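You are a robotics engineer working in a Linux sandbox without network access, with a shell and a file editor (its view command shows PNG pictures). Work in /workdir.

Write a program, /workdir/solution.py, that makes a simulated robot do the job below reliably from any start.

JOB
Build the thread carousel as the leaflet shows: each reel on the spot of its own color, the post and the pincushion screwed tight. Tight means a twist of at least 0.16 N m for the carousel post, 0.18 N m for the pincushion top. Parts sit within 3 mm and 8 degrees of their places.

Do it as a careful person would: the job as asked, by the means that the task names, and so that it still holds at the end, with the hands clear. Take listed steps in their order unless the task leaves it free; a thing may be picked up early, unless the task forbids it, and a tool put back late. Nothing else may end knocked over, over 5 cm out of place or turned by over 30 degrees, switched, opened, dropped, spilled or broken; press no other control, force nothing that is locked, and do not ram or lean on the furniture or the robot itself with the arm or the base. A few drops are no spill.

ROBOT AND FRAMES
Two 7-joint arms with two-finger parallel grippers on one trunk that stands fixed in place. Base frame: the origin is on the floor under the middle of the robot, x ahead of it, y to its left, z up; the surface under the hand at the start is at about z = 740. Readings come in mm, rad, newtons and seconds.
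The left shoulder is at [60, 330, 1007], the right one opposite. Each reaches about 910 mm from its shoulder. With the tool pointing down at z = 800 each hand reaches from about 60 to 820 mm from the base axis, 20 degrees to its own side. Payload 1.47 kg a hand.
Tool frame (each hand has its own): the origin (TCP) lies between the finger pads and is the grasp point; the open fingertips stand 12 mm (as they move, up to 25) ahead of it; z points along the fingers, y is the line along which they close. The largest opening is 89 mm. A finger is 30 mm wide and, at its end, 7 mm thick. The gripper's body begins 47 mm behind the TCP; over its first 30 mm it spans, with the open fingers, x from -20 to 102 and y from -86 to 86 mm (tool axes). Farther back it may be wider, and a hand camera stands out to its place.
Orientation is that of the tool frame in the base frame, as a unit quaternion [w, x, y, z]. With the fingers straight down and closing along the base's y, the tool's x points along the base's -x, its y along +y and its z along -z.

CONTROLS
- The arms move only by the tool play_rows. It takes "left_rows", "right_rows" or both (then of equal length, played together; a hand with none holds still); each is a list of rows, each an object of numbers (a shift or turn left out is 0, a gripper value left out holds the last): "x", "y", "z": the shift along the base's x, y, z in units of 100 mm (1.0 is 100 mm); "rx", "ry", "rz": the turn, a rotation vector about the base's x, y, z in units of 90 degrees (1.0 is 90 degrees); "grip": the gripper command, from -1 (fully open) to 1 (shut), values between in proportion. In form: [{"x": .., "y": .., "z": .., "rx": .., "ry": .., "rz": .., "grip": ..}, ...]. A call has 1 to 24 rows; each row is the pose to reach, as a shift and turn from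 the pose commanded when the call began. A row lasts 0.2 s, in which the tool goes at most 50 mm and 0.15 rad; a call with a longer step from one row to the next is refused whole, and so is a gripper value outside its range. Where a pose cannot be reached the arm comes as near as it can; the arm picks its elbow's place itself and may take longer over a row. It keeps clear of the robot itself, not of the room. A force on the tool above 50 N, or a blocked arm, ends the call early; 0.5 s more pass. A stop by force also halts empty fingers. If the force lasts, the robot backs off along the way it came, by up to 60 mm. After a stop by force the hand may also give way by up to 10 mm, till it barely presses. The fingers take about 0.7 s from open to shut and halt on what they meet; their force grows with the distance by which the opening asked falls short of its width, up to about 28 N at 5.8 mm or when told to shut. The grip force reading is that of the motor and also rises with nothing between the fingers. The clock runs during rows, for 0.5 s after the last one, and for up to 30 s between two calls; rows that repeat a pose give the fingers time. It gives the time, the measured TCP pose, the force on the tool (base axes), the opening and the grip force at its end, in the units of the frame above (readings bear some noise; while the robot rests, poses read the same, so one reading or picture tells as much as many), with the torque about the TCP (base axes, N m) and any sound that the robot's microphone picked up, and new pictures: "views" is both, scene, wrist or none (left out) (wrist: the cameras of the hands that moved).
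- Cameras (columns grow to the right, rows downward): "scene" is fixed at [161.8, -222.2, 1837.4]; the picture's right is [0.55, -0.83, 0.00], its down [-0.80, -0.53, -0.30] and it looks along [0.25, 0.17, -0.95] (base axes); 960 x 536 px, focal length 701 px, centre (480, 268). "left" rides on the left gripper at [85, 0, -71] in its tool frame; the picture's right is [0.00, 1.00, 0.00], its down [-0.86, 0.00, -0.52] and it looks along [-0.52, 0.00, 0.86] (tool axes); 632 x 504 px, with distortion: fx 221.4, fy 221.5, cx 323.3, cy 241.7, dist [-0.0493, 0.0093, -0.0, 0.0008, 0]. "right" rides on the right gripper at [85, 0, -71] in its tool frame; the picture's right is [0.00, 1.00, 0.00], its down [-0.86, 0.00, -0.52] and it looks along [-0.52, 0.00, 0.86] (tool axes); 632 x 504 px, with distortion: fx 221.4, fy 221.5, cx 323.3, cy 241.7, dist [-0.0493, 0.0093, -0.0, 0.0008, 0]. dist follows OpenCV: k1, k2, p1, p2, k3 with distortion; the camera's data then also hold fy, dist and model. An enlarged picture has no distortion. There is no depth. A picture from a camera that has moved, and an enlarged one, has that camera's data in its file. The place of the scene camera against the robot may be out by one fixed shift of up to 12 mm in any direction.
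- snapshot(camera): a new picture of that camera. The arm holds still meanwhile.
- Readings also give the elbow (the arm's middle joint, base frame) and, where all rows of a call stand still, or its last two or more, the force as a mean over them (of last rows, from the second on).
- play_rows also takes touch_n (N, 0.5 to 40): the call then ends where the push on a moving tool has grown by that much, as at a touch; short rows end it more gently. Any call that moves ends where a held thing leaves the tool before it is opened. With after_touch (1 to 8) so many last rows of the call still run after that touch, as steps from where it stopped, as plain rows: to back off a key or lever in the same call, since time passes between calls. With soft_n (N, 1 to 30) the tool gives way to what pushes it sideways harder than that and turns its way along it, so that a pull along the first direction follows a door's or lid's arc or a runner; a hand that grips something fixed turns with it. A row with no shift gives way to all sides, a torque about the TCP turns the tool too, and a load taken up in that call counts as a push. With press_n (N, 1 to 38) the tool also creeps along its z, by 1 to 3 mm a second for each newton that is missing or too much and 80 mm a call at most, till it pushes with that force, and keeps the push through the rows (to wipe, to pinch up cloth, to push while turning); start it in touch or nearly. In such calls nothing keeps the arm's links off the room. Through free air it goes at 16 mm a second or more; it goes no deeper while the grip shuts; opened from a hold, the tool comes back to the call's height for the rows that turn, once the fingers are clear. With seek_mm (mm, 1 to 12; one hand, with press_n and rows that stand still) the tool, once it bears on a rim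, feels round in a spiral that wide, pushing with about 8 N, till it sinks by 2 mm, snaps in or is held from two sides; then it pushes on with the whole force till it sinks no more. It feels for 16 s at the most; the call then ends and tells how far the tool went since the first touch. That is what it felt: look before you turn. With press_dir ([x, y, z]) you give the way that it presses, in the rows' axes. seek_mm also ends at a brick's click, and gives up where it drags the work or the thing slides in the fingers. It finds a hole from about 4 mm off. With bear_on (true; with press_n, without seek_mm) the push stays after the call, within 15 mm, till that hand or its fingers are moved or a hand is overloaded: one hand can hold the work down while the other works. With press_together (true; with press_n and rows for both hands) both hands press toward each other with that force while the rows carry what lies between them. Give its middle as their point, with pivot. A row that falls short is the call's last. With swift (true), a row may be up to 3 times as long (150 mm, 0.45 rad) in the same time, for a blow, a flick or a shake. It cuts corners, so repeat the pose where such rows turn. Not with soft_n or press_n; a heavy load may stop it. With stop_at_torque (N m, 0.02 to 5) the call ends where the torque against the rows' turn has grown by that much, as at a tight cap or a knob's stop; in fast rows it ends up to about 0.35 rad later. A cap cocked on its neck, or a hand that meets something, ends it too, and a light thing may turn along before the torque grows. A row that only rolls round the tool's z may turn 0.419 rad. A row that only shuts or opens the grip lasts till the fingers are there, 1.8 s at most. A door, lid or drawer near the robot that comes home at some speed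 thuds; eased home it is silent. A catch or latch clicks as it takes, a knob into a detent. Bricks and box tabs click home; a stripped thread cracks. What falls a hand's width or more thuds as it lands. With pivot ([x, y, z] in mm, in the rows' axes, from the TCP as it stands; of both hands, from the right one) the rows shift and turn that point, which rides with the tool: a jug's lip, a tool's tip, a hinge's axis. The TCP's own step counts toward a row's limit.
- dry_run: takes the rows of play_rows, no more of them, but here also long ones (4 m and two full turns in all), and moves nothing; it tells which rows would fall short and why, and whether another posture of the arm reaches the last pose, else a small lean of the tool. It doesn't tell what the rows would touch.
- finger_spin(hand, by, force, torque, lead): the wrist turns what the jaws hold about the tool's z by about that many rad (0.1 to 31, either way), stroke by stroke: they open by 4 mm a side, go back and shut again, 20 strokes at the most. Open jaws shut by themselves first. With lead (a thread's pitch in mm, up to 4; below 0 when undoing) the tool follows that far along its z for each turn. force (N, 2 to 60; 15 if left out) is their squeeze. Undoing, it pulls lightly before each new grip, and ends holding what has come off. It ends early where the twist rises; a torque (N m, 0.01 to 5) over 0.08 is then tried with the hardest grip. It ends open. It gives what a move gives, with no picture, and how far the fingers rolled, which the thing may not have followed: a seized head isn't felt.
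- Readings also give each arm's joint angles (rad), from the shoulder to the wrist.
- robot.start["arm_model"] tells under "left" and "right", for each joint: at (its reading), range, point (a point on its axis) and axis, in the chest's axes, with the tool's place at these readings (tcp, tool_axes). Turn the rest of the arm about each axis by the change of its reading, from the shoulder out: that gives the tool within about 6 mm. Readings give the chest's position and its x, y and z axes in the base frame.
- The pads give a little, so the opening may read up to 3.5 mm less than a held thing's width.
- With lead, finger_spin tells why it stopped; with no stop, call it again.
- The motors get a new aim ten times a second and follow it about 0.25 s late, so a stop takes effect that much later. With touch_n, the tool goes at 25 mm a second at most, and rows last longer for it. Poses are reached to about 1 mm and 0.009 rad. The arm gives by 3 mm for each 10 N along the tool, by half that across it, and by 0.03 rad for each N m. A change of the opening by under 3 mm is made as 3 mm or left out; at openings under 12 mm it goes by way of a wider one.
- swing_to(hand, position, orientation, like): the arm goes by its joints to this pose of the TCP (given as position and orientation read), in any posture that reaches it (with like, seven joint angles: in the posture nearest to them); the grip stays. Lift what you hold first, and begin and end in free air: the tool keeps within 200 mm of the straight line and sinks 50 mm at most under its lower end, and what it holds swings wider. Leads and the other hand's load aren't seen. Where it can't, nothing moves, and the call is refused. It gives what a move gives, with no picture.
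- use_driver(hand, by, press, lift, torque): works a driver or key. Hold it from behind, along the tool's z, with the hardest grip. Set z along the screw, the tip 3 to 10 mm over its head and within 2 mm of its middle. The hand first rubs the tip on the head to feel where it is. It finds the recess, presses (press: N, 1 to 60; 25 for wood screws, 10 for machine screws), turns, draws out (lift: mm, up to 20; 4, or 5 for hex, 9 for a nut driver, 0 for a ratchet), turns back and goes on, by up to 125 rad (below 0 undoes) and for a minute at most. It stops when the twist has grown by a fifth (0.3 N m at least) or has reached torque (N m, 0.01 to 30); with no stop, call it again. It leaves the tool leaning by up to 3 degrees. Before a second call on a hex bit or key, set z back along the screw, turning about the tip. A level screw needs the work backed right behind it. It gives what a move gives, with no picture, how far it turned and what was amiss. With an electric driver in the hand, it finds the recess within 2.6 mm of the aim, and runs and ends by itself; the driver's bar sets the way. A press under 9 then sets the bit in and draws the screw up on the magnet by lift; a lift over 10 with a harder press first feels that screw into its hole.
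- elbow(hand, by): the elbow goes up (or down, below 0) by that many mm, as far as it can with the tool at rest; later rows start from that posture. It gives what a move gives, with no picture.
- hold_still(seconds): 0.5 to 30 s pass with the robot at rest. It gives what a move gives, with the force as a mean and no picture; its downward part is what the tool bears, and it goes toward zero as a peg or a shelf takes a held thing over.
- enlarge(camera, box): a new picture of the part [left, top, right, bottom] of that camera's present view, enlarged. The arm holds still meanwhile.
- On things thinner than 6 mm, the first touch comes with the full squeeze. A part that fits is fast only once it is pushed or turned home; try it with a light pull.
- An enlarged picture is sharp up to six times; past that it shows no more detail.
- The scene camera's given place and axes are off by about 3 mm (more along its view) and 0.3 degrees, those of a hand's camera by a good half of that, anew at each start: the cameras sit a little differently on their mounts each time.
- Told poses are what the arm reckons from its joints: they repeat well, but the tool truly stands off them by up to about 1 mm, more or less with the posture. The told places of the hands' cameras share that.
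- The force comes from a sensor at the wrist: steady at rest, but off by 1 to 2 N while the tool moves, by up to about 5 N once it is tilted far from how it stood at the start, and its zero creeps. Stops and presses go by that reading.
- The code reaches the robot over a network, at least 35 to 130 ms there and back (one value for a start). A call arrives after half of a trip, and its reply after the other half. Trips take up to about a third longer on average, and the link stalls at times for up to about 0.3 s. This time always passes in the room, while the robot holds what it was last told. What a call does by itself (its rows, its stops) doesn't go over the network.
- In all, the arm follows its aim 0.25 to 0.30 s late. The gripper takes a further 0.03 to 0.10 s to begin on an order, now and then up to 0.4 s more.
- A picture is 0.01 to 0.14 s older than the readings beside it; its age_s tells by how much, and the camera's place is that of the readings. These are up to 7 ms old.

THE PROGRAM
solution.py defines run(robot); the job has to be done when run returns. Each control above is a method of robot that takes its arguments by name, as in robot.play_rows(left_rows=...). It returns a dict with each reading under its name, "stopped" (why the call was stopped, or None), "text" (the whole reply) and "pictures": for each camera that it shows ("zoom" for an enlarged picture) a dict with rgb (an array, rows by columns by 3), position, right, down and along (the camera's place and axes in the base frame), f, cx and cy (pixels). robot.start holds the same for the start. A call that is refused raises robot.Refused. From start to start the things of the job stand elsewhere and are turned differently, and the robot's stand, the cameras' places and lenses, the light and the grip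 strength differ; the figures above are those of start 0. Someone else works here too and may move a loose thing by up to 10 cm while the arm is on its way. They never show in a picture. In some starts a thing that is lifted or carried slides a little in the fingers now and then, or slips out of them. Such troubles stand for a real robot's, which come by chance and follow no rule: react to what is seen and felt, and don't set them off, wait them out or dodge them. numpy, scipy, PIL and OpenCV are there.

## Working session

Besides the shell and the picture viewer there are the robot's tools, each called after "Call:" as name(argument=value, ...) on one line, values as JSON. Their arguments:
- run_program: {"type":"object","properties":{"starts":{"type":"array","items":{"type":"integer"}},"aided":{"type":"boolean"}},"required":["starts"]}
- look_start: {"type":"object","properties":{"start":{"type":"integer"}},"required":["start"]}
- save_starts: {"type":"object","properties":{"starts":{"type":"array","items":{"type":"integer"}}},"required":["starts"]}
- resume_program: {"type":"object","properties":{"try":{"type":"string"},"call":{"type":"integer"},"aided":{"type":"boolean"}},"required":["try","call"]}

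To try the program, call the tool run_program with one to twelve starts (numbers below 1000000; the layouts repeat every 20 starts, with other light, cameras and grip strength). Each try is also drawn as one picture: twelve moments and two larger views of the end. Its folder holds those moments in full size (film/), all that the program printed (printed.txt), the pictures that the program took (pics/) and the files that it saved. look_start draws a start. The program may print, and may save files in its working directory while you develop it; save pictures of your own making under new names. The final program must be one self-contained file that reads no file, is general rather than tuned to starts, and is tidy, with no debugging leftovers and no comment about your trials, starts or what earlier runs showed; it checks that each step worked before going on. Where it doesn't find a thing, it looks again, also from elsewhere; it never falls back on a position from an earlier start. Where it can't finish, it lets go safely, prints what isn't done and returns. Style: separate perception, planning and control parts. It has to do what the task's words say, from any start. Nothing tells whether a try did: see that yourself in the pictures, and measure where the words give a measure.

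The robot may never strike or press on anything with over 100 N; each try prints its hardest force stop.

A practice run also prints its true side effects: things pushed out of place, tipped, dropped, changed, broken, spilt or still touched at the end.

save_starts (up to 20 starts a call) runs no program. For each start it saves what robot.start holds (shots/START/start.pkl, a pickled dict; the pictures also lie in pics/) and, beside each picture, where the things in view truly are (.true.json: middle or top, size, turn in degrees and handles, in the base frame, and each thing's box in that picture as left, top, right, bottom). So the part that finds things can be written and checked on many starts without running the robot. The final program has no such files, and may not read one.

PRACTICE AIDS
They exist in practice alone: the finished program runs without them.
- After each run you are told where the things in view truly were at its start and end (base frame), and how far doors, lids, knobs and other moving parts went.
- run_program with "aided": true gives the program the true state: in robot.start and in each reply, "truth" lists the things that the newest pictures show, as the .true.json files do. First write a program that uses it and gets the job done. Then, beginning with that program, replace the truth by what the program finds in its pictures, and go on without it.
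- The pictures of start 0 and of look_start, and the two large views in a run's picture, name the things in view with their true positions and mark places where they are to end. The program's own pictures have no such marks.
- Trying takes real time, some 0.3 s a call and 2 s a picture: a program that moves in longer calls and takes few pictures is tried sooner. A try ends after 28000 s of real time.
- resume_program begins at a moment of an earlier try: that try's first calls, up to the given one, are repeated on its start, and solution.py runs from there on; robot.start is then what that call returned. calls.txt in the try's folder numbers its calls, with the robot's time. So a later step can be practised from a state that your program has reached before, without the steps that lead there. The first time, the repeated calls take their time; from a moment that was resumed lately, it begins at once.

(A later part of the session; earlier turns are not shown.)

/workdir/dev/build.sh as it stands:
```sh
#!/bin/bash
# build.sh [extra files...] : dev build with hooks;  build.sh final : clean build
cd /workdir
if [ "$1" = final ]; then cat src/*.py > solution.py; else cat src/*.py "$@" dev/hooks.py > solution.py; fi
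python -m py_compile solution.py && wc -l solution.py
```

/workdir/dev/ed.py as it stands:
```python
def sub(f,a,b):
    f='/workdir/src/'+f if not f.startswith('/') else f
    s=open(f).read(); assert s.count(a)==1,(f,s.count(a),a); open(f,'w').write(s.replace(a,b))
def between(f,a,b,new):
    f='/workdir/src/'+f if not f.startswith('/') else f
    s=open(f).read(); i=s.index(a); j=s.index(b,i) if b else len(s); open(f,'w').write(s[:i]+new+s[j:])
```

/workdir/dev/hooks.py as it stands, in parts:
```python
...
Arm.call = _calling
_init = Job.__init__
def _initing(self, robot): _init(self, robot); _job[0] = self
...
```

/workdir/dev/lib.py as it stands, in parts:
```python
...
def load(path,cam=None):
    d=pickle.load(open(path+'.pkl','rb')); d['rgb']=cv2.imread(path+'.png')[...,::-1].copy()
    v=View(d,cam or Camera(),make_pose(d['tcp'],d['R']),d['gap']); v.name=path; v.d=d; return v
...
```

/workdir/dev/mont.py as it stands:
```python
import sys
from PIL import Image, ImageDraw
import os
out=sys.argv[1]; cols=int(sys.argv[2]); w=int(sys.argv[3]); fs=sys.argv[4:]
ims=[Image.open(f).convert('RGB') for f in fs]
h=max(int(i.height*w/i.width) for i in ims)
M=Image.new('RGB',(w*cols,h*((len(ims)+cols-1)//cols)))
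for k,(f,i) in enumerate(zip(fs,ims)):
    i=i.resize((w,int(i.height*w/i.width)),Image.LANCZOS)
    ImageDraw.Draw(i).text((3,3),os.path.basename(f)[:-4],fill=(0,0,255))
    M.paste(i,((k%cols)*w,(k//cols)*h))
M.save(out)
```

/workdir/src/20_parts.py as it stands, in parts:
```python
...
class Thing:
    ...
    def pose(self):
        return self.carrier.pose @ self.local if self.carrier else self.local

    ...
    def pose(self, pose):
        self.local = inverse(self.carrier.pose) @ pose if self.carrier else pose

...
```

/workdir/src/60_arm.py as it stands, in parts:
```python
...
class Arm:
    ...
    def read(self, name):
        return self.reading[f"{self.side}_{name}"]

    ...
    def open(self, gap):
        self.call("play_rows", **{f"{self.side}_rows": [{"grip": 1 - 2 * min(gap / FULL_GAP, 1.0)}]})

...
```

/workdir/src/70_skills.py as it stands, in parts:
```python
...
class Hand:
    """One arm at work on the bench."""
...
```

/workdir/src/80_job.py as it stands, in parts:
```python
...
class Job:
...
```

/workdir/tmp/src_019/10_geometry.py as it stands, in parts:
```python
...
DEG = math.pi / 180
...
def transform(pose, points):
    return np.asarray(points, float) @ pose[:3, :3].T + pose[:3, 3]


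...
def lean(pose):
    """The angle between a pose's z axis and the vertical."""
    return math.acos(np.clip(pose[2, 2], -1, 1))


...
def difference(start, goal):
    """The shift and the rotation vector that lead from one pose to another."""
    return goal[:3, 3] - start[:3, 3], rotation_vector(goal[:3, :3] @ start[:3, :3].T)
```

```bash
cd /workdir && cat > tmp/e.py <<'E'
exec(open('/workdir/dev/ed.py').read())
sub('/workdir/dev/hooks.py','_init = Job.__init__','''_weigh = Hand.weigh_up_load
def _weighing(self, leeway=0.5):
    before = self.load.pose.copy(); _weigh(self, leeway)
    shift, vector = difference(before, self.load.pose)
    if leeway < 1 and (np.linalg.norm(shift) > 1 or np.linalg.norm(vector) > 0.02) and "truth" in _robot[0].start:
        truth = _robot[0].snapshot(camera=self.arm.side)["truth"]
        truth = [t for t in (truth["things"] if isinstance(truth, dict) else truth) if "centre" in t]
        t = min(truth, key=lambda t: np.linalg.norm(t["centre"] - self.load.middle))
        print("   TRUTH", t["name"], "true-new", t["centre"] - self.load.middle, "true-old", t["centre"] - transform(before, self.load.kind.middle), "tilt", t.get("tilt"), "est", round(lean(self.load.pose) / DEG, 1), round(lean(before) / DEG, 1))
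Hand.weigh_up_load = _weighing
_init = Job.__init__''')
E
python tmp/e.py && dev/build.sh && timeout 500 python dev/t_det.py 3 8 12 2>&1 | cut -c1-330; grep -n "truth" dev/p*.py | head -3
```

```text
1867 solution.py
3 leaflet [655.24 -11.   740.  ] 29.7 -0.2 100.0 0.6
base 0.68/0.00 1s|upper t 0.82/0.00 e1 2s|post 0.55/0.00 6s|pincush 0.62/0.21 0s|tape me 0.61/0.17 1s|ribbon  0.81/0.31 e1 3s|reel 0.65/0.27 e4 3s|thimble 0.95/0.37 e2 2s|black b 0.69/0.34 e2 4s|white b 0.66/0.32 e2 4s|
1.0 tbpproyg [424.47 -97.   740.87]
8 leaflet [661.07 -16.96 740.  ] 29.9 -1.0 95.0 0.4
base 0.62/0.00 1s|upper t 0.82/0.16 e2 1s|post 0.61/0.21 5s|pincush 0.71/0.20 0s|tape me 0.79/0.18 1s|ribbon  0.84/0.29 e2 2s|reel 0.61/0.25 e3 2s|thimble 0.71/0.37 e1 1s|black b 0.74/0.33 e3 4s|white b 0.65/0.34 e4 4s|
0.7 bpproygt [427.02 -50.18 741.86]
12 leaflet [664.19  23.93 740.  ] 30.2 1.8 95.0 0.5
base 0.67/0.00 1s|upper t 0.65/0.00 e2 1s|post 0.59/0.21 9s|pincush 0.49/0.16 0s|tape me 0.62/0.22 1s|ribbon  0.67/0.21 e1 2s|reel 0.60/0.17 e5 2s|thimble 0.65/0.45 e1 @[ 470. -658.] 2s|black b 0.76/0.33 e3 4s|white b 0.67/0.31 e3 5s|
0.9 tbpproyg [422.32  48.22 738.1 ]
dev/p1.py:12:        print([(t['name'],t['centre'],t['size']) for t in b.last['truth'] if t['name'] not in('quilting thread reel','wound bobbin','brass thimble')])
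dev/p7.py:45:    r=a.call('finger_spin',hand=a.side,by=31.0,force=20,torque=0.25,lead=1.25); state(a,'spin'); print({k:v for k,v in r.items() if not k.startswith(('left_','right_','text','pictures','truth','chest'))})
dev/p8.py:5:    def truth(): 
```

Call:
run_program(starts=[1,2,6,7,8,9,10,11], aided=true)

```text
start 1: the program ran to its end; ended at 827 s after 634 calls; force stops 0; side effects: none; picture: runs/020_start1/film.png
truly, at the start (base frame, mm): quilting thread reel middle [476.0, 185.0, 763.0], turned -138.0 degrees; quilting thread reel middle [323.0, 186.0, 763.0], turned -102.0 degrees; quilting thread reel middle [252.0, 298.0, 763.0], turned 42.0 degrees; quilting thread reel middle [384.0, 218.0, 763.0], turned 149.0 degrees; quilting thread reel middle [262.0, 213.0, 763.0], turned 123.0 degrees; quilting thread reel middle [341.0, 304.0, 763.0], turned 173.0 degrees; quilting thread reel middle [454.0, 325.0, 763.0], turned 139.0 degrees; quilting thread reel middle [582.0, 92.0, 763.0], turned 118.0 degrees; upper tier middle [440.0, -227.0, 751.0], turned 116.0 degrees; brass thimble middle [556.0, -237.0, 751.0], turned 132.0 degrees; wound bobbin middle [503.0, -465.0, 746.0], turned -143.0 degrees; wound bobbin middle [299.0, -197.0, 746.0], turned 107.0 degrees; brass thimble middle [594.0, -121.0, 751.0], turned 27.0 degrees; wound bobbin middle [543.0, -343.0, 746.0], turned 166.0 degrees; wound bobbin middle [406.0, -351.0, 746.0], turned 153.0 degrees; ribbon roll middle [251.0, -330.0, 750.0], turned -111.0 degrees
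truly, at the end (base frame, mm): quilting thread reel middle [351.0, 0.0, 787.0], turned -43.0 degrees; quilting thread reel middle [372.0, -51.0, 787.0], turned 171.0 degrees; quilting thread reel middle [425.0, -73.0, 787.0], turned -20.0 degrees; quilting thread reel middle [477.0, -52.0, 787.0], turned 99.0 degrees; quilting thread reel middle [498.0, 0.0, 787.0], turned -132.0 degrees; quilting thread reel middle [477.0, 53.0, 787.0], turned -166.0 degrees; quilting thread reel middle [425.0, 74.0, 787.0], turned 40.0 degrees; quilting thread reel middle [373.0, 52.0, 787.0], turned 80.0 degrees; upper tier middle [425.0, 0.0, 860.0], turned 87.0 degrees; brass thimble middle [380.0, 3.0, 867.0], turned 165.0 degrees; wound bobbin middle [400.0, -37.0, 862.0], turned -86.0 degrees; wound bobbin middle [405.0, 40.0, 862.0], turned 116.0 degrees; brass thimble middle [469.0, -2.0, 867.0], turned 72.0 degrees; wound bobbin middle [449.0, 37.0, 862.0], turned -148.0 degrees; wound bobbin middle [445.0, -39.0, 862.0], turned -175.0 degrees; ribbon roll middle [425.0, 0.0, 881.0], turned -126.0 degrees

start 2: the program ran to its end; ended at 585 s after 449 calls; force stops 0; side effects: none; picture: runs/020_start2/film.png
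truly, at the start (base frame, mm): quilting thread reel middle [657.0, 276.0, 763.0], turned 63.0 degrees; quilting thread reel middle [368.0, 492.0, 763.0], turned 54.0 degrees; quilting thread reel middle [628.0, 334.0, 763.0], turned -108.0 degrees; quilting thread reel middle [329.0, 220.0, 763.0], turned -42.0 degrees; quilting thread reel middle [615.0, 98.0, 763.0], turned -172.0 degrees; quilting thread reel middle [673.0, 423.0, 763.0], turned -163.0 degrees; quilting thread reel middle [372.0, 433.0, 763.0], turned 122.0 degrees; quilting thread reel middle [287.0, 354.0, 763.0], turned -146.0 degrees; upper tier middle [597.0, -104.0, 751.0], turned 143.0 degrees; brass thimble middle [415.0, -182.0, 751.0], turned 109.0 degrees; wound bobbin middle [439.0, -143.0, 746.0], turned 175.0 degrees; wound bobbin middle [474.0, -314.0, 746.0], turned -105.0 degrees; brass thimble middle [465.0, -253.0, 751.0], turned -20.0 degrees; wound bobbin middle [626.0, 32.0, 746.0], turned 31.0 degrees; wound bobbin middle [622.0, -304.0, 746.0], turned -64.0 degrees; ribbon roll middle [306.0, 39.0, 750.0], turned 113.0 degrees
truly, at the end (base frame, mm): quilting thread reel middle [401.0, 151.0, 787.0], turned -11.0 degrees; quilting thread reel middle [422.0, 99.0, 787.0], turned 122.0 degrees; quilting thread reel middle [474.0, 77.0, 787.0], turned 176.0 degrees; quilting thread reel middle [527.0, 98.0, 787.0], turned -81.0 degrees; quilting thread reel middle [549.0, 150.0, 787.0], turned -78.0 degrees; quilting thread reel middle [527.0, 202.0, 787.0], turned 121.0 degrees; quilting thread reel middle [475.0, 224.0, 787.0], turned 143.0 degrees; quilting thread reel middle [423.0, 203.0, 787.0], turned 127.0 degrees; upper tier middle [474.0, 150.0, 860.0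], turned 150.0 degrees; brass thimble middle [415.0, -182.0, 751.0], turned 109.0 degrees; wound bobbin middle [496.0, 189.0, 862.0], turned -161.0 degrees; wound bobbin middle [497.0, 112.0, 862.0], turned -57.0 degrees; brass thimble middle [465.0, -253.0, 751.0], turned -20.0 degrees; wound bobbin middle [626.0, 32.0, 746.0], turned 31.0 degrees; wound bobbin middle [452.0, 189.0, 862.0], turned -16.0 degrees; ribbon roll middle [306.0, 39.0, 750.0], turned 113.0 degrees

start 6: the program ran to its end; ended at 778 s after 611 calls; force stops 0; side effects: none; picture: runs/020_start6/film.png
truly, at the start (base frame, mm): quilting thread reel middle [462.0, 274.0, 763.0], turned 21.0 degrees; quilting thread reel middle [371.0, 253.0, 763.0], turned 75.0 degrees; quilting thread reel middle [419.0, 374.0, 763.0], turned -131.0 degrees; quilting thread reel middle [238.0, 60.0, 763.0], turned 130.0 degrees; quilting thread reel middle [589.0, 195.0, 763.0], turned 101.0 degrees; quilting thread reel middle [467.0, 201.0, 763.0], turned 134.0 degrees; quilting thread reel middle [403.0, 453.0, 763.0], turned -88.0 degrees; quilting thread reel middle [578.0, 468.0, 763.0], turned 74.0 degrees; upper tier middle [490.0, -143.0, 751.0], turned -100.0 degrees; brass thimble middle [339.0, -147.0, 751.0], turned 177.0 degrees; wound bobbin middle [385.0, -279.0, 746.0], turned 33.0 degrees; wound bobbin middle [559.0, -263.0, 746.0], turned 47.0 degrees; brass thimble middle [426.0, -416.0, 751.0], turned 90.0 degrees; wound bobbin middle [373.0, -85.0, 746.0], turned 91.0 degrees; wound bobbin middle [640.0, -104.0, 746.0], turned -30.0 degrees; ribbon roll middle [414.0, -351.0, 750.0], turned -128.0 degrees
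truly, at the end (base frame, mm): quilting thread reel middle [351.0, 51.0, 787.0], turned 106.0 degrees; quilting thread reel middle [372.0, -2.0, 787.0], turned -9.0 degrees; quilting thread reel middle [424.0, -24.0, 787.0], turned 145.0 degrees; quilting thread reel middle [476.0, -2.0, 787.0], turned 106.0 degrees; quilting thread reel middle [498.0, 50.0, 787.0], turned 147.0 degrees; quilting thread reel middle [477.0, 102.0, 787.0], turned 170.0 degrees; quilting thread reel middle [425.0, 125.0, 787.0], turned -89.0 degrees; quilting thread reel middle [372.0, 103.0, 787.0], turned -35.0 degrees; upper tier middle [425.0, 50.0, 860.0], turned -96.0 degrees; brass thimble middle [459.0, 58.0, 865.0], turned -136.0 degrees; wound bobbin middle [451.0, 86.0, 862.0], turned 58.0 degrees; wound bobbin middle [406.0, 91.0, 862.0], turned 105.0 degrees; brass thimble middle [380.0, 53.0, 867.0], turned 161.0 degrees; wound bobbin middle [399.0, 14.0, 862.0], turned 131.0 degrees; wound bobbin middle [443.0, 10.0, 862.0], turned -31.0 degrees; ribbon roll middle [425.0, 50.0, 881.0], turned -76.0 degrees

start 7: the program ran to its end; ended at 822 s after 635 calls; force stops 0; side effects: none; picture: runs/020_start7/film.png
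truly, at the start (base frame, mm): quilting thread reel middle [392.0, 265.0, 763.0], turned 9.0 degrees; quilting thread reel middle [606.0, 262.0, 763.0], turned -134.0 degrees; quilting thread reel middle [644.0, -77.0, 763.0], turned -18.0 degrees; quilting thread reel middle [307.0, 276.0, 763.0], turned -56.0 degrees; quilting thread reel middle [385.0, 193.0, 763.0], turned -103.0 degrees; quilting thread reel middle [435.0, 425.0, 763.0], turned 75.0 degrees; quilting thread reel middle [369.0, 325.0, 763.0], turned -35.0 degrees; quilting thread reel middle [508.0, 401.0, 763.0], turned 164.0 degrees; upper tier middle [465.0, -137.0, 751.0], turned 2.0 degrees; brass thimble middle [614.0, -126.0, 751.0], turned 159.0 degrees; wound bobbin middle [369.0, -432.0, 746.0], turned -6.0 degrees; wound bobbin middle [729.0, -184.0, 746.0], turned 151.0 degrees; brass thimble middle [331.0, -43.0, 751.0], turned -137.0 degrees; wound bobbin middle [426.0, -286.0, 746.0], turned 179.0 degrees; wound bobbin middle [633.0, 16.0, 746.0], turned -88.0 degrees; ribbon roll middle [346.0, -157.0, 750.0], turned 0.0 degrees
truly, at the end (base frame, mm): quilting thread reel middle [400.0, 50.0, 787.0], turned 93.0 degrees; quilting thread reel middle [422.0, -3.0, 787.0], turned 179.0 degrees; quilting thread reel middle [474.0, -24.0, 787.0], turned -102.0 degrees; quilting thread reel middle [526.0, -2.0, 787.0], turned -119.0 degrees; quilting thread reel middle [549.0, 50.0, 787.0], turned -7.0 degrees; quilting thread reel middle [527.0, 102.0, 787.0], turned 75.0 degrees; quilting thread reel middle [475.0, 124.0, 787.0], turned -13.0 degrees; quilting thread reel middle [423.0, 102.0, 787.0], turned 67.0 degrees; upper tier middle [474.0, 50.0, 860.0], turned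 -32.0 degrees; brass thimble middle [434.0, 74.0, 865.0], turned -57.0 degrees; wound bobbin middle [450.0, 12.0, 862.0], turned 53.0 degrees; wound bobbin middle [496.0, 10.0, 862.0], turned 145.0 degrees; brass thimble middle [518.0, 46.0, 867.0], turned -108.0 degrees; wound bobbin middle [498.0, 88.0, 862.0], turned 154.0 degrees; wound bobbin middle [454.0, 90.0, 862.0], turned -140.0 degrees; ribbon roll middle [475.0, 50.0, 881.0], turned 33.0 degrees

start 8: the program ran to its end; ended at 373 s after 289 calls; force stops 0; side effects: car reel green is still touched; picture: runs/020_start8/film.png
truly, at the start (base frame, mm): quilting thread reel middle [238.0, 204.0, 763.0], turned 122.0 degrees; quilting thread reel middle [512.0, 202.0, 763.0], turned -24.0 degrees; quilting thread reel middle [392.0, 269.0, 763.0], turned 148.0 degrees; quilting thread reel middle [451.0, 111.0, 763.0], turned -134.0 degrees; quilting thread reel middle [601.0, -10.0, 763.0], turned 179.0 degrees; quilting thread reel middle [500.0, 283.0, 763.0], turned 176.0 degrees; quilting thread reel middle [409.0, 339.0, 763.0], turned 119.0 degrees; quilting thread reel middle [267.0, 366.0, 763.0], turned -45.0 degrees; upper tier middle [478.0, -249.0, 751.0], turned 112.0 degrees; brass thimble middle [353.0, 111.0, 751.0], turned 98.0 degrees; wound bobbin middle [256.0, -299.0, 746.0], turned -77.0 degrees; wound bobbin middle [264.0, -226.0, 746.0], turned 36.0 degrees; brass thimble middle [281.0, 56.0, 751.0], turned -81.0 degrees; wound bobbin middle [590.0, -161.0, 746.0], turned -169.0 degrees; wound bobbin middle [345.0, -384.0, 746.0], turned 68.0 degrees; ribbon roll middle [508.0, -394.0, 750.0], turned -117.0 degrees
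truly, at the end (base frame, mm): quilting thread reel middle [238.0, 204.0, 763.0], turned 122.0 degrees; quilting thread reel middle [512.0, 202.0, 763.0], turned -24.0 degrees; quilting thread reel middle [392.0, 269.0, 763.0], turned 148.0 degrees; quilting thread reel middle [475.0, -88.0, 966.0], turned -67.0 degrees; quilting thread reel middle [499.0, -49.0, 787.0], turned 176.0 degrees; quilting thread reel middle [477.0, 3.0, 787.0], turned -164.0 degrees; quilting thread reel middle [409.0, 339.0, 763.0], turned 119.0 degrees; quilting thread reel middle [267.0, 366.0, 763.0], turned -45.0 degrees; upper tier middle [478.0, -249.0, 751.0], turned 112.0 degrees; brass thimble middle [353.0, 111.0, 751.0], turned 98.0 degrees; wound bobbin middle [256.0, -299.0, 746.0], turned -77.0 degrees; wound bobbin middle [264.0, -226.0, 746.0], turned 36.0 degrees; brass thimble middle [281.0, 56.0, 751.0], turned -81.0 degrees; wound bobbin middle [590.0, -161.0, 746.0], turned -169.0 degrees; wound bobbin middle [345.0, -384.0, 746.0], turned 68.0 degrees; ribbon roll middle [508.0, -394.0, 750.0], turned -117.0 degrees

start 9: the program ran to its end; ended at 124 s after 87 calls; force stops 0; side effects: car post is still touched; picture: runs/020_start9/film.png
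truly, at the start (base frame, mm): quilting thread reel middle [244.0, 459.0, 763.0], turned -96.0 degrees; quilting thread reel middle [336.0, 198.0, 763.0], turned 147.0 degrees; quilting thread reel middle [546.0, 317.0, 763.0], turned 67.0 degrees; quilting thread reel middle [319.0, 348.0, 763.0], turned -143.0 degrees; quilting thread reel middle [404.0, 225.0, 763.0], turned 85.0 degrees; quilting thread reel middle [591.0, 116.0, 763.0], turned 163.0 degrees; quilting thread reel middle [441.0, 337.0, 763.0], turned -38.0 degrees; quilting thread reel middle [383.0, 301.0, 763.0], turned 64.0 degrees; upper tier middle [438.0, -144.0, 751.0], turned 8.0 degrees; brass thimble middle [310.0, -152.0, 751.0], turned 51.0 degrees; wound bobbin middle [547.0, -137.0, 746.0], turned -25.0 degrees; wound bobbin middle [312.0, -220.0, 746.0], turned -101.0 degrees; brass thimble middle [257.0, -90.0, 751.0], turned -103.0 degrees; wound bobbin middle [422.0, -304.0, 746.0], turned -51.0 degrees; wound bobbin middle [491.0, -334.0, 746.0], turned -71.0 degrees; ribbon roll middle [662.0, -257.0, 750.0], turned -112.0 degrees
truly, at the end (base frame, mm): quilting thread reel middle [244.0, 459.0, 763.0], turned -96.0 degrees; quilting thread reel middle [336.0, 198.0, 763.0], turned 147.0 degrees; quilting thread reel middle [546.0, 317.0, 763.0], turned 67.0 degrees; quilting thread reel middle [319.0, 348.0, 763.0], turned -143.0 degrees; quilting thread reel middle [404.0, 225.0, 763.0], turned 85.0 degrees; quilting thread reel middle [591.0, 116.0, 763.0], turned 163.0 degrees; quilting thread reel middle [441.0, 337.0, 763.0], turned -38.0 degrees; quilting thread reel middle [383.0, 301.0, 763.0], turned 64.0 degrees; upper tier middle [438.0, -144.0, 751.0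], turned 8.0 degrees; brass thimble middle [310.0, -152.0, 751.0], turned 51.0 degrees; wound bobbin middle [547.0, -137.0, 746.0], turned -25.0 degrees; wound bobbin middle [312.0, -220.0, 746.0], turned -101.0 degrees; brass thimble middle [257.0, -90.0, 751.0], turned -103.0 degrees; wound bobbin middle [422.0, -304.0, 746.0], turned -51.0 degrees; wound bobbin middle [491.0, -334.0, 746.0], turned -71.0 degrees; ribbon roll middle [662.0, -257.0, 750.0], turned -112.0 degrees

start 10: the program ran to its end; ended at 606 s after 391 calls; force stops 0; side effects: none; picture: runs/020_start10/film.png
truly, at the start (base frame, mm): quilting thread reel middle [257.0, 202.0, 763.0], turned 101.0 degrees; quilting thread reel middle [355.0, 259.0, 763.0], turned -147.0 degrees; quilting thread reel middle [394.0, 152.0, 763.0], turned 162.0 degrees; quilting thread reel middle [517.0, 344.0, 763.0], turned 114.0 degrees; quilting thread reel middle [413.0, 403.0, 763.0], turned 38.0 degrees; quilting thread reel middle [515.0, 221.0, 763.0], turned 142.0 degrees; quilting thread reel middle [351.0, 93.0, 763.0], turned -177.0 degrees; quilting thread reel middle [243.0, 39.0, 763.0], turned -5.0 degrees; upper tier middle [486.0, -275.0, 751.0], turned -94.0 degrees; brass thimble middle [578.0, -275.0, 751.0], turned 69.0 degrees; wound bobbin middle [290.0, -503.0, 746.0], turned -44.0 degrees; wound bobbin middle [286.0, -67.0, 746.0], turned -87.0 degrees; brass thimble middle [498.0, -500.0, 751.0], turned 107.0 degrees; wound bobbin middle [639.0, -249.0, 746.0], turned -74.0 degrees; wound bobbin middle [319.0, -202.0, 746.0], turned -177.0 degrees; ribbon roll middle [356.0, -392.0, 750.0], turned -49.0 degrees
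truly, at the end (base frame, mm): quilting thread reel middle [257.0, 202.0, 763.0], turned 101.0 degrees; quilting thread reel middle [355.0, 259.0, 763.0], turned -147.0 degrees; quilting thread reel middle [394.0, 152.0, 763.0], turned 162.0 degrees; quilting thread reel middle [517.0, 344.0, 763.0], turned 114.0 degrees; quilting thread reel middle [413.0, 403.0, 763.0], turned 38.0 degrees; quilting thread reel middle [506.0, 151.0, 763.0], turned -74.0 degrees; quilting thread reel middle [351.0, 93.0, 763.0], turned -177.0 degrees; quilting thread reel middle [243.0, 39.0, 763.0], turned -5.0 degrees; upper tier middle [486.0, -275.0, 751.0], turned -94.0 degrees; brass thimble middle [578.0, -275.0, 751.0], turned 69.0 degrees; wound bobbin middle [290.0, -503.0, 746.0], turned -44.0 degrees; wound bobbin middle [286.0, -67.0, 746.0], turned -87.0 degrees; brass thimble middle [498.0, -500.0, 751.0], turned 107.0 degrees; wound bobbin middle [639.0, -249.0, 746.0], turned -74.0 degrees; wound bobbin middle [319.0, -202.0, 746.0], turned -177.0 degrees; ribbon roll middle [356.0, -392.0, 750.0], turned -49.0 degrees

start 11: the program ran to its end; ended at 856 s after 619 calls; force stops 0; side effects: none; picture: runs/020_start11/film.png
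truly, at the start (base frame, mm): quilting thread reel middle [475.0, 156.0, 763.0], turned -74.0 degrees; quilting thread reel middle [510.0, 101.0, 763.0], turned 3.0 degrees; quilting thread reel middle [593.0, 184.0, 763.0], turned -7.0 degrees; quilting thread reel middle [343.0, 182.0, 763.0], turned -100.0 degrees; quilting thread reel middle [304.0, 309.0, 763.0], turned -16.0 degrees; quilting thread reel middle [716.0, 135.0, 763.0], turned 157.0 degrees; quilting thread reel middle [480.0, 410.0, 763.0], turned -104.0 degrees; quilting thread reel middle [368.0, 101.0, 763.0], turned -101.0 degrees; upper tier middle [564.0, -309.0, 751.0], turned 12.0 degrees; brass thimble middle [407.0, -207.0, 751.0], turned -154.0 degrees; wound bobbin middle [309.0, 46.0, 746.0], turned -41.0 degrees; wound bobbin middle [331.0, -190.0, 746.0], turned 135.0 degrees; brass thimble middle [373.0, -419.0, 751.0], turned -19.0 degrees; wound bobbin middle [313.0, -137.0, 746.0], turned -2.0 degrees; wound bobbin middle [330.0, -439.0, 746.0], turned -2.0 degrees; ribbon roll middle [358.0, -316.0, 750.0], turned 138.0 degrees
truly, at the end (base frame, mm): quilting thread reel middle [401.0, -50.0, 787.0], turned 22.0 degrees; quilting thread reel middle [423.0, -103.0, 787.0], turned -69.0 degrees; quilting thread reel middle [475.0, -124.0, 787.0], turned -67.0 degrees; quilting thread reel middle [528.0, -103.0, 787.0], turned -156.0 degrees; quilting thread reel middle [549.0, -51.0, 787.0], turned 71.0 degrees; quilting thread reel middle [528.0, 2.0, 787.0], turned 158.0 degrees; quilting thread reel middle [475.0, 24.0, 787.0], turned -94.0 degrees; quilting thread reel middle [423.0, 3.0, 787.0], turned -158.0 degrees; upper tier middle [475.0, -50.0, 860.0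], turned 27.0 degrees; brass thimble middle [518.0, -53.0, 867.0], turned -146.0 degrees; wound bobbin middle [451.0, -87.0, 862.0], turned -32.0 degrees; wound bobbin middle [495.0, -90.0, 862.0], turned 133.0 degrees; brass thimble middle [432.0, -48.0, 867.0], turned 26.0 degrees; wound bobbin middle [499.0, -13.0, 862.0], turned -5.0 degrees; wound bobbin middle [455.0, -10.0, 862.0], turned 40.0 degrees; ribbon roll middle [476.0, -51.0, 881.0], turned 172.0 degrees
```

```bash
cd /workdir; cat > dev/sum.sh <<'E'
#!/bin/bash
# sum.sh RUN : the notable lines of each start
for d in /workdir/runs/$1_start*; do echo "== $(basename $d)"; awk '/^STEP/{s=$2; next} /TROUBLE|SLID|TRUTH|STUCK|NOT |skew|Error|Trouble|! stop|^stock \[.+\]|twists|File.*line|FINAL|!/{print s": "$0}' $d/printed.txt | sed 's/  */ /g' | cut -c1-${2:-190} | head -${3:-30}; done
E
chmod +x dev/sum.sh; dev/sum.sh 020
```

```text
== 020_start1
0: SLID [-0.49 0.47 -0.12] [ 0. -0.25 0.07] 0.73
0: TROUBLE post: neither hand can stand the post up
0: SLID [-0.1 0.61 -0.32] [0. 0.11 0. ] 0.81
0: twists [0. 0.14 0.12 0.17 0.25 0.25] idle -0.01
3: SLID [-0.11 -0.41 1.03] [-0.06 0.05 -0.01] 0.89
3: TRUTH quilting thread reel true-new [-0.05 -0.04 0.57] true-old [ 0.31 0.17 -0.46] tilt 0 est 0.1 0.1
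4: SLID [ 0.33 0.92 -0.15] [ 0.05 0.05 -0.07] 0.91
7: SLID [-0.39 0.61 -0.34] [ 0.04 -0.02 0. ] 0.91
8: SLID [-0.22 0.69 -0.21] [ 0.04 -0.03 -0. ] 0.91
9: ! 524.9 {'the right tool went since the first touch': [-1.8, 0.2, -7.1]}
9: ! stop 524.9 stopped in row 2 (right hand): it sank and bears again, or is held from two sides; the commanded pose is now the measured one
11: SLID [-0.59 0.39 -0.32] [-0.07 -0.1 0. ] 0.82
14: SLID [-0.25 -0.55 -0.23] [-0.02 0.46 -0.03] 0.94
16: skew -0.5028257392588675
16: SLID [-0.43 -0.25 -0.51] [-0.01 -0.26 0.02] 0.91
16: ! 694.8 {'the right tool went since the first touch': [-0.2, 0.8, -39.9]}
16: ! stop 694.8 stopped in row 2 (right hand): it sank and bears again, or is held from two sides; the commanded pose is now the measured one
17: SLID [ 0.26 -0.47 0.07] [-0.13 0.09 0.08] 0.93
18: ! stop 815.6 stopped in row 6 (left hand): the torque grew by the amount asked; the commanded pose is now the measured one
18: twists [0. 0.3 0.29] idle 0.0
18: FINAL skew -3.17659047837016
18: NOT DONE []
== 020_start10
0: SLID [-0.11 -0.51 -0.28] [0. 0.22 0. ] 0.79
0: twists [0. 0.16 0.18 0.2 0.22 0.18 0.24 0.19 0.17 0.23 0.26 0.21 0.23 0.25 0.22 0.17 0.18 0.18 0.12 0.23 0.1 0.18 0.33] idle 0.01
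0: twists [0. 0.39 0.4 ] idle 0.03
1: TROUBLE blue reel: the base is not where it was
1: TROUBLE blue reel: the base is not where it was
1: TROUBLE blue reel: the base is not where it was
1: TROUBLE blue reel: the blue reel is not where it was
1: NOT DONE ['blue reel', 'teal reel', 'green reel', 'yellow reel', 'orange reel', 'red reel', 'pink reel', 'purple reel', 'upper tier', 'black bobbin', 'black bobbin', 'white bobbin', 'whit
== 020_start11
0: SLID [-0.71 0.01 -0.2 ] [0. 0.14 0. ] 0.88
0: twists [0. 0.14 0.18 0.22 0.24 0.29] idle -0.04
2: SLID [-0.44 -0.65 -0.18] [ 0.1 -0.02 -0. ] 0.89
3: SLID [ 0.84 0.05 -0.73] [-0.07 -0.02 -0. ] 0.93
3: TRUTH quilting thread reel true-new [-0.62 0.06 0.46] true-old [-0.58 -0.77 1.19] tilt 0 est 0.2 0.1
4: SLID [ 0.56 -0.23 -0.27] [ 0.02 -0.02 0. ] 0.93
6: SLID [-0.41 0.01 -0.31] [-0.03 0.02 0. ] 0.93
7: SLID [ 0.73 0.18 -0.3 ] [-0.04 -0.08 -0.02] 0.90
8: SLID [-0.2 -0.52 0.24] [ 0. -0.11 0.01] 0.93
9: ! 474.2 {'the right tool went since the first touch': [-1.0, -0.5, -62.2]}
9: ! stop 474.2 stopped in row 2 (right hand): it sank and bears again, or is held from two sides; the commanded pose is now the measured one
15: SLID [ 0.21 0.46 -0. ] [0.16 0.39 0. ] 0.94
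16: skew 0.2789361363421234
16: ! 673.7 {'the right tool went since the first touch': [-1.0, -0.4, -0.4]}
16: ! stop 673.7 stopped in row 2 (right hand): it sank and bears again, or is held from two sides; the commanded pose is now the measured one
17: ! 720.3 {'the right tool went since the first touch': [-0.2, -1.0, -2.6]}
17: TROUBLE tape measure: the right hand fell short by 4 mm
18: ! stop 842.7 stopped in row 8 (left hand): the torque grew by the amount asked; the commanded pose is now the measured one
18: twists [0. 0.26 0.29] idle 0.0
18: FINAL skew -3.184288212366398
18: NOT DONE []
== 020_start2
0: SLID [-0.28 0.73 -0.52] [ 0.41 -0.16 0.01] 0.59
0: twists [0. 0.12 0.18 0.21 0.17 0.22 0.25 0.23 0.27 0.29] idle -0.05
1: TROUBLE blue reel: the blue reel is not where it was
1: SLID [-0.38 -0.52 0.03] [ 0.05 -0.04 0. ] 0.90
2: SLID [ 0.33 0.2 -0.49] [0.08 0.18 0. ] 0.94
4: SLID [-0.07 -0.66 -0.35] [ 0.11 -0.01 0. ] 0.94
5: SLID [-0.47 0.32 -0.47] [-0.03 -0.08 -0. ] 0.88
6: SLID [ 0.55 -0.42 -0.2 ] [0.05 0.05 0. ] 0.86
9: SLID [-0.46 -0.59 0.33] [ 0.04 -0.06 -0.05] 0.86
9: ! 503.1 {'the right tool went since the first touch': [-1.0, -0.3, -62.0]}
9: ! stop 503.1 stopped in row 2 (right hand): it sank and bears again, or is held from two sides; the commanded pose is now the measured one
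10: SLID [ 0.15 0.1 -0.61] [-0.15 -0.06 0.02] 0.82
12: SLID [ 0.36 0.71 -0.51] [-0. 0.16 0.1 ] 0.75
13: ! 582.5 {'the right forearm leant on something, up to 43 N': '', 'stops so far': 1}
13: ! stop 582.5 stopped in row 16 (right hand): the arm was blocked; the commanded pose is now the measured one
13: TROUBLE white bobbin: the right hand was stopped: stopped in row 16 (right hand): the arm was blocked; the commanded pose is now the measured one
13: ! 583.5 {'the right forearm leant on something, up to 17 N': '', 'stops so far': 1}
13: ! 585.2 {'the right forearm leant on something, up to 47 N': '', 'hardest press of base, trunk or arm so far': '46 N', 'stops so far': 2}
13: ! stop 585.2 stopped in row 2 (right hand): the arm was blocked; the commanded pose is now the measured one
13: File "solution.py", line 1864, in run
13: File "solution.py", line 1795, in run
13: File "solution.py", line 1774, in build
13: File "solution.py", line 1506, in withdraw
13: File "solution.py", line 1335, in park
13: File "solution.py", line 1343, in travel
13: File "solution.py", line 1263, in move
13: raise Trouble(f"the {self.side} hand was stopped: {self.stopped}")
13: <run_path>.Trouble: the right hand was stopped: stopped in row 2 (right hand): the arm was blocked; the commanded pose is now the measured one
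== 020_start6
0: SLID [-0.33 0.46 0.06] [ 0. -0.13 0.11] 0.75
0: twists [0. 0.1 0.12 0.16 0.2 0.25 0.26] idle 0.03
2: SLID [-0.05 -0.54 -0.15] [ 0.13 0.11 -0. ] 0.93
4: SLID [0.58 0.85 0.72] [-0.15 -0.04 0. ] 0.93
4: TRUTH quilting thread reel true-new [ 0.41 -0.01 0.71] true-old [-0.61 -0.08 -0. ] tilt 0 est 0.2 0.1
5: SLID [ 0.75 -0.19 0.06] [-0.14 -0.05 -0. ] 0.93
6: SLID [-0.29 -0.57 -0.06] [0.2 0.01 0.02] 0.90
7: SLID [-0.06 0.81 -0.3 ] [-0.06 -0.11 -0. ] 0.92
8: SLID [-0.2 -0.53 -0.08] [ 0.14 -0.01 0.01] 0.90
10: SLID [-0.33 0.23 -0.61] [-0.08 -0.02 0.07] 0.84
12: SLID [ 0.12 0.16 -2.07] [-0.05 0.2 -0.01] 0.83
12: TRUTH wound bobbin true-new [0.07 0.12 0.64] true-old [0.14 0.3 2.71] tilt 0 est 0.3 0.2
14: SLID [ 0.11 -0.42 0.41] [-0.01 0.34 0. ] 0.91
16: skew -0.42875300249041837
16: ! 646.5 {'the right tool went since the first touch': [0.2, -1.2, -40.0]}
16: ! stop 646.5 stopped in row 2 (right hand): it sank and bears again, or is held from two sides; the commanded pose is now the measured one
18: SLID [ 0.5 0.26 -1.45] [-1.97 -0.46 -0.15] 0.80
18: TRUTH ribbon roll true-new [ -8.65 -4.55 -87.76] true-old [ -9.21 -4.51 -86.31] tilt 0 est 2.0 0.1
18: ! stop 761.5 stopped in row 5 (left hand): the torque grew by the amount asked; the commanded pose is now the measured one
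18: twists [0. 0.26 0.25 0.28 0.26 0.28 0.27] idle 0.0
18: FINAL skew -6.084177621057222
18: NOT DONE []
== 020_start7
0: SLID [-0.85 0.82 -0.75] [ 0.28 0.43 -0.01] 0.48
0: twists [0. 0.12 0.19 0.23 0.22 0.23 0.22 0.28 0.27] idle -0.04
2: SLID [-0.52 0.37 -0.09] [ 0.03 -0.09 -0. ] 0.92
3: SLID [ 0.67 -0.05 0.19] [0.11 0.13 0. ] 0.89
5: SLID [ 0.22 -0.48 -0.44] [-0.13 0.08 0.01] 0.94
6: SLID [-0.83 0.05 0.21] [ 0.02 -0.08 0.01] 0.92
7: SLID [0.76 0.28 0.21] [-0.03 0.08 0. ] 0.90
8: SLID [-0.26 -0.61 -0.01] [0. 0.06 0.01] 0.93
13: TROUBLE white bobbin: the white bobbin is not where it was
16: skew 0.06858997590200047
16: SLID [0.07 0.2 0.75] [ 0.03 -0.26 0. ] 0.80
18: ! stop 807.4 stopped in row 5 (left hand): the torque grew by the amount asked; the commanded pose is now the measured one
18: twists [0. 0.06 0.2 0.27 0.28] idle 0.0
18: FINAL skew -2.2598541117042954
18: NOT DONE []
== 020_start8
0: SLID [ 0.07 -0.46 -0.49] [0.25 0.04 0. ] 0.62
0: twists [0. 0.11 0.16 0.17 0.24 0.25 0.31] idle 0.02
3: TROUBLE green reel: the left hand can't get the green reel to its place
3: TROUBLE green reel: the left hand fell short by 4 mm
3: File "solution.py", line 1343, in travel
3: File "solution.py", line 1266, in move
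3: raise Trouble(f"the {self.side} hand fell short by {np.linalg.norm(shift):.0f} mm")
3: <run_path>.Trouble: the left hand fell short by 4 mm
3: File "solution.py", line 1864, in run
3: File "solution.py", line 1795, in run
3: File "solution.py", line 1774, in build
3: File "solution.py", line 1502, in withdraw
3: raise Trouble(f"there is no place to put the {self.load} down")
3: <run_path>.Trouble: there is no place to put the green reel down
== 020_start9
0: ! 116.4 {'the right forearm leant on something, up to 58 N': '', 'hardest press of base, trunk or arm so far': '58 N', 'stops so far': 1}
0: ! stop 116.4 stopped in row 2 (right hand): the arm was blocked; the commanded pose is now the measured one
0: TROUBLE post: something is in the way of the post
0: ! 117.5 {'hardest press of base, trunk or arm so far': '58 N', 'stops so far': 1}
0: ! 118.6 {'hardest press of base, trunk or arm so far': '58 N', 'stops so far': 1}
0: ! 119.6 {'hardest press of base, trunk or arm so far': '58 N', 'stops so far': 1}
0: ! 120.8 {'hardest press of base, trunk or arm so far': '58 N', 'stops so far': 1}
0: ! 124.2 {'the right forearm leant on something, up to 50 N': '', 'hardest press of base, trunk or arm so far': '58 N', 'stops so far': 2}
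0: ! stop 124.2 stopped in row 2 (right hand): the arm was blocked (forearm on something outside); the commanded pose is now the measured one
0: File "solution.py", line 1441, in shift_lying
0: File "solution.py", line 1490, in set_down
0: raise Trouble(f"something is in the way of the {self.load}")
0: <run_path>.Trouble: something is in the way of the post
0: File "solution.py", line 1864, in run
0: File "solution.py", line 1795, in run
0: File "solution.py", line 1774, in build
0: File "solution.py", line 1503, in withdraw
0: File "solution.py", line 1490, in set_down
0: raise Trouble(f"something is in the way of the {self.load}")
0: <run_path>.Trouble: something is in the way of the post
```

```bash
cd /workdir && ls runs/020_start9/film | head -20; grep -vE "^ *$" runs/020_start9/printed.txt | sed -n 3,14p | cut -c1-260; grep -A8 "STEP 13" runs/020_start2/printed.txt | cut -c1-200; python dev/mont.py tmp/m.png 2 900 $(ls runs/020_start9/film/* | tail -2) $(ls runs/020_start2/film/* | tail -2)
```

```text
00_0s.png
01_5s.png
02_17s.png
03_23s.png
04_62s.png
05_67s.png
06_81s.png
07_87s.png
08_101s.png
09_107s.png
10_120s.png
11_124s.png
calibrated right [-2.18 -0.08 -3.84] [-0.11 -0.    0.03] [424.6   50.19 739.69] 0.11
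calibrated left [ 1.38  1.36 -0.63] [ 0.03  0.12 -0.06] [424.92  50.4  739.92] 0.16
STEP 0 post t=89.5
 shift lying post right 30 1 50.6 [ 435. -435.  740.] 0.0
  settle post v030 [ 295.37 -431.49  759.76] [-2.94 -1.61 -0.15] -0.1 0.67 0.82
  grip 26.8 [-0.4, 0.1, 0.3] [0.812, 0.49, -1.049, 2.358, 0.307, 1.077, -0.541]
  held v031 [-0.3  -0.12  0.19] 0.76 0.69
  held v032 [ 0.03 -0.13  0.08] 0.81 0.73
   ! 116.4 {'the right forearm leant on something, up to 58 N': '', 'hardest press of base, trunk or arm so far': '58 N', 'stops so far': 1}
   ! stop 116.4 stopped in row 2 (right hand): the arm was blocked; the commanded pose is now the measured one
  down [-2.87 12.02 32.48] stopped in row 2 (right hand): the arm was blocked; the comm
TROUBLE post: something is in the way of the post
STEP 13 white bobbin t=577.3
   ! 582.5 {'the right forearm leant on something, up to 43 N': '', 'stops so far': 1}
   ! stop 582.5 stopped in row 16 (right hand): the arm was blocked; the commanded pose is now the measured one
TROUBLE white bobbin: the right hand was stopped: stopped in row 16 (right hand): the arm was blocked; the commanded pose is now the measured one
   ! 583.5 {'the right forearm leant on something, up to 17 N': '', 'stops so far': 1}
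   ! 585.2 {'the right forearm leant on something, up to 47 N': '', 'hardest press of base, trunk or arm so far': '46 N', 'stops so far': 2}
   ! stop 585.2 stopped in row 2 (right hand): the arm was blocked; the commanded pose is now the measured one
now the measured one
```

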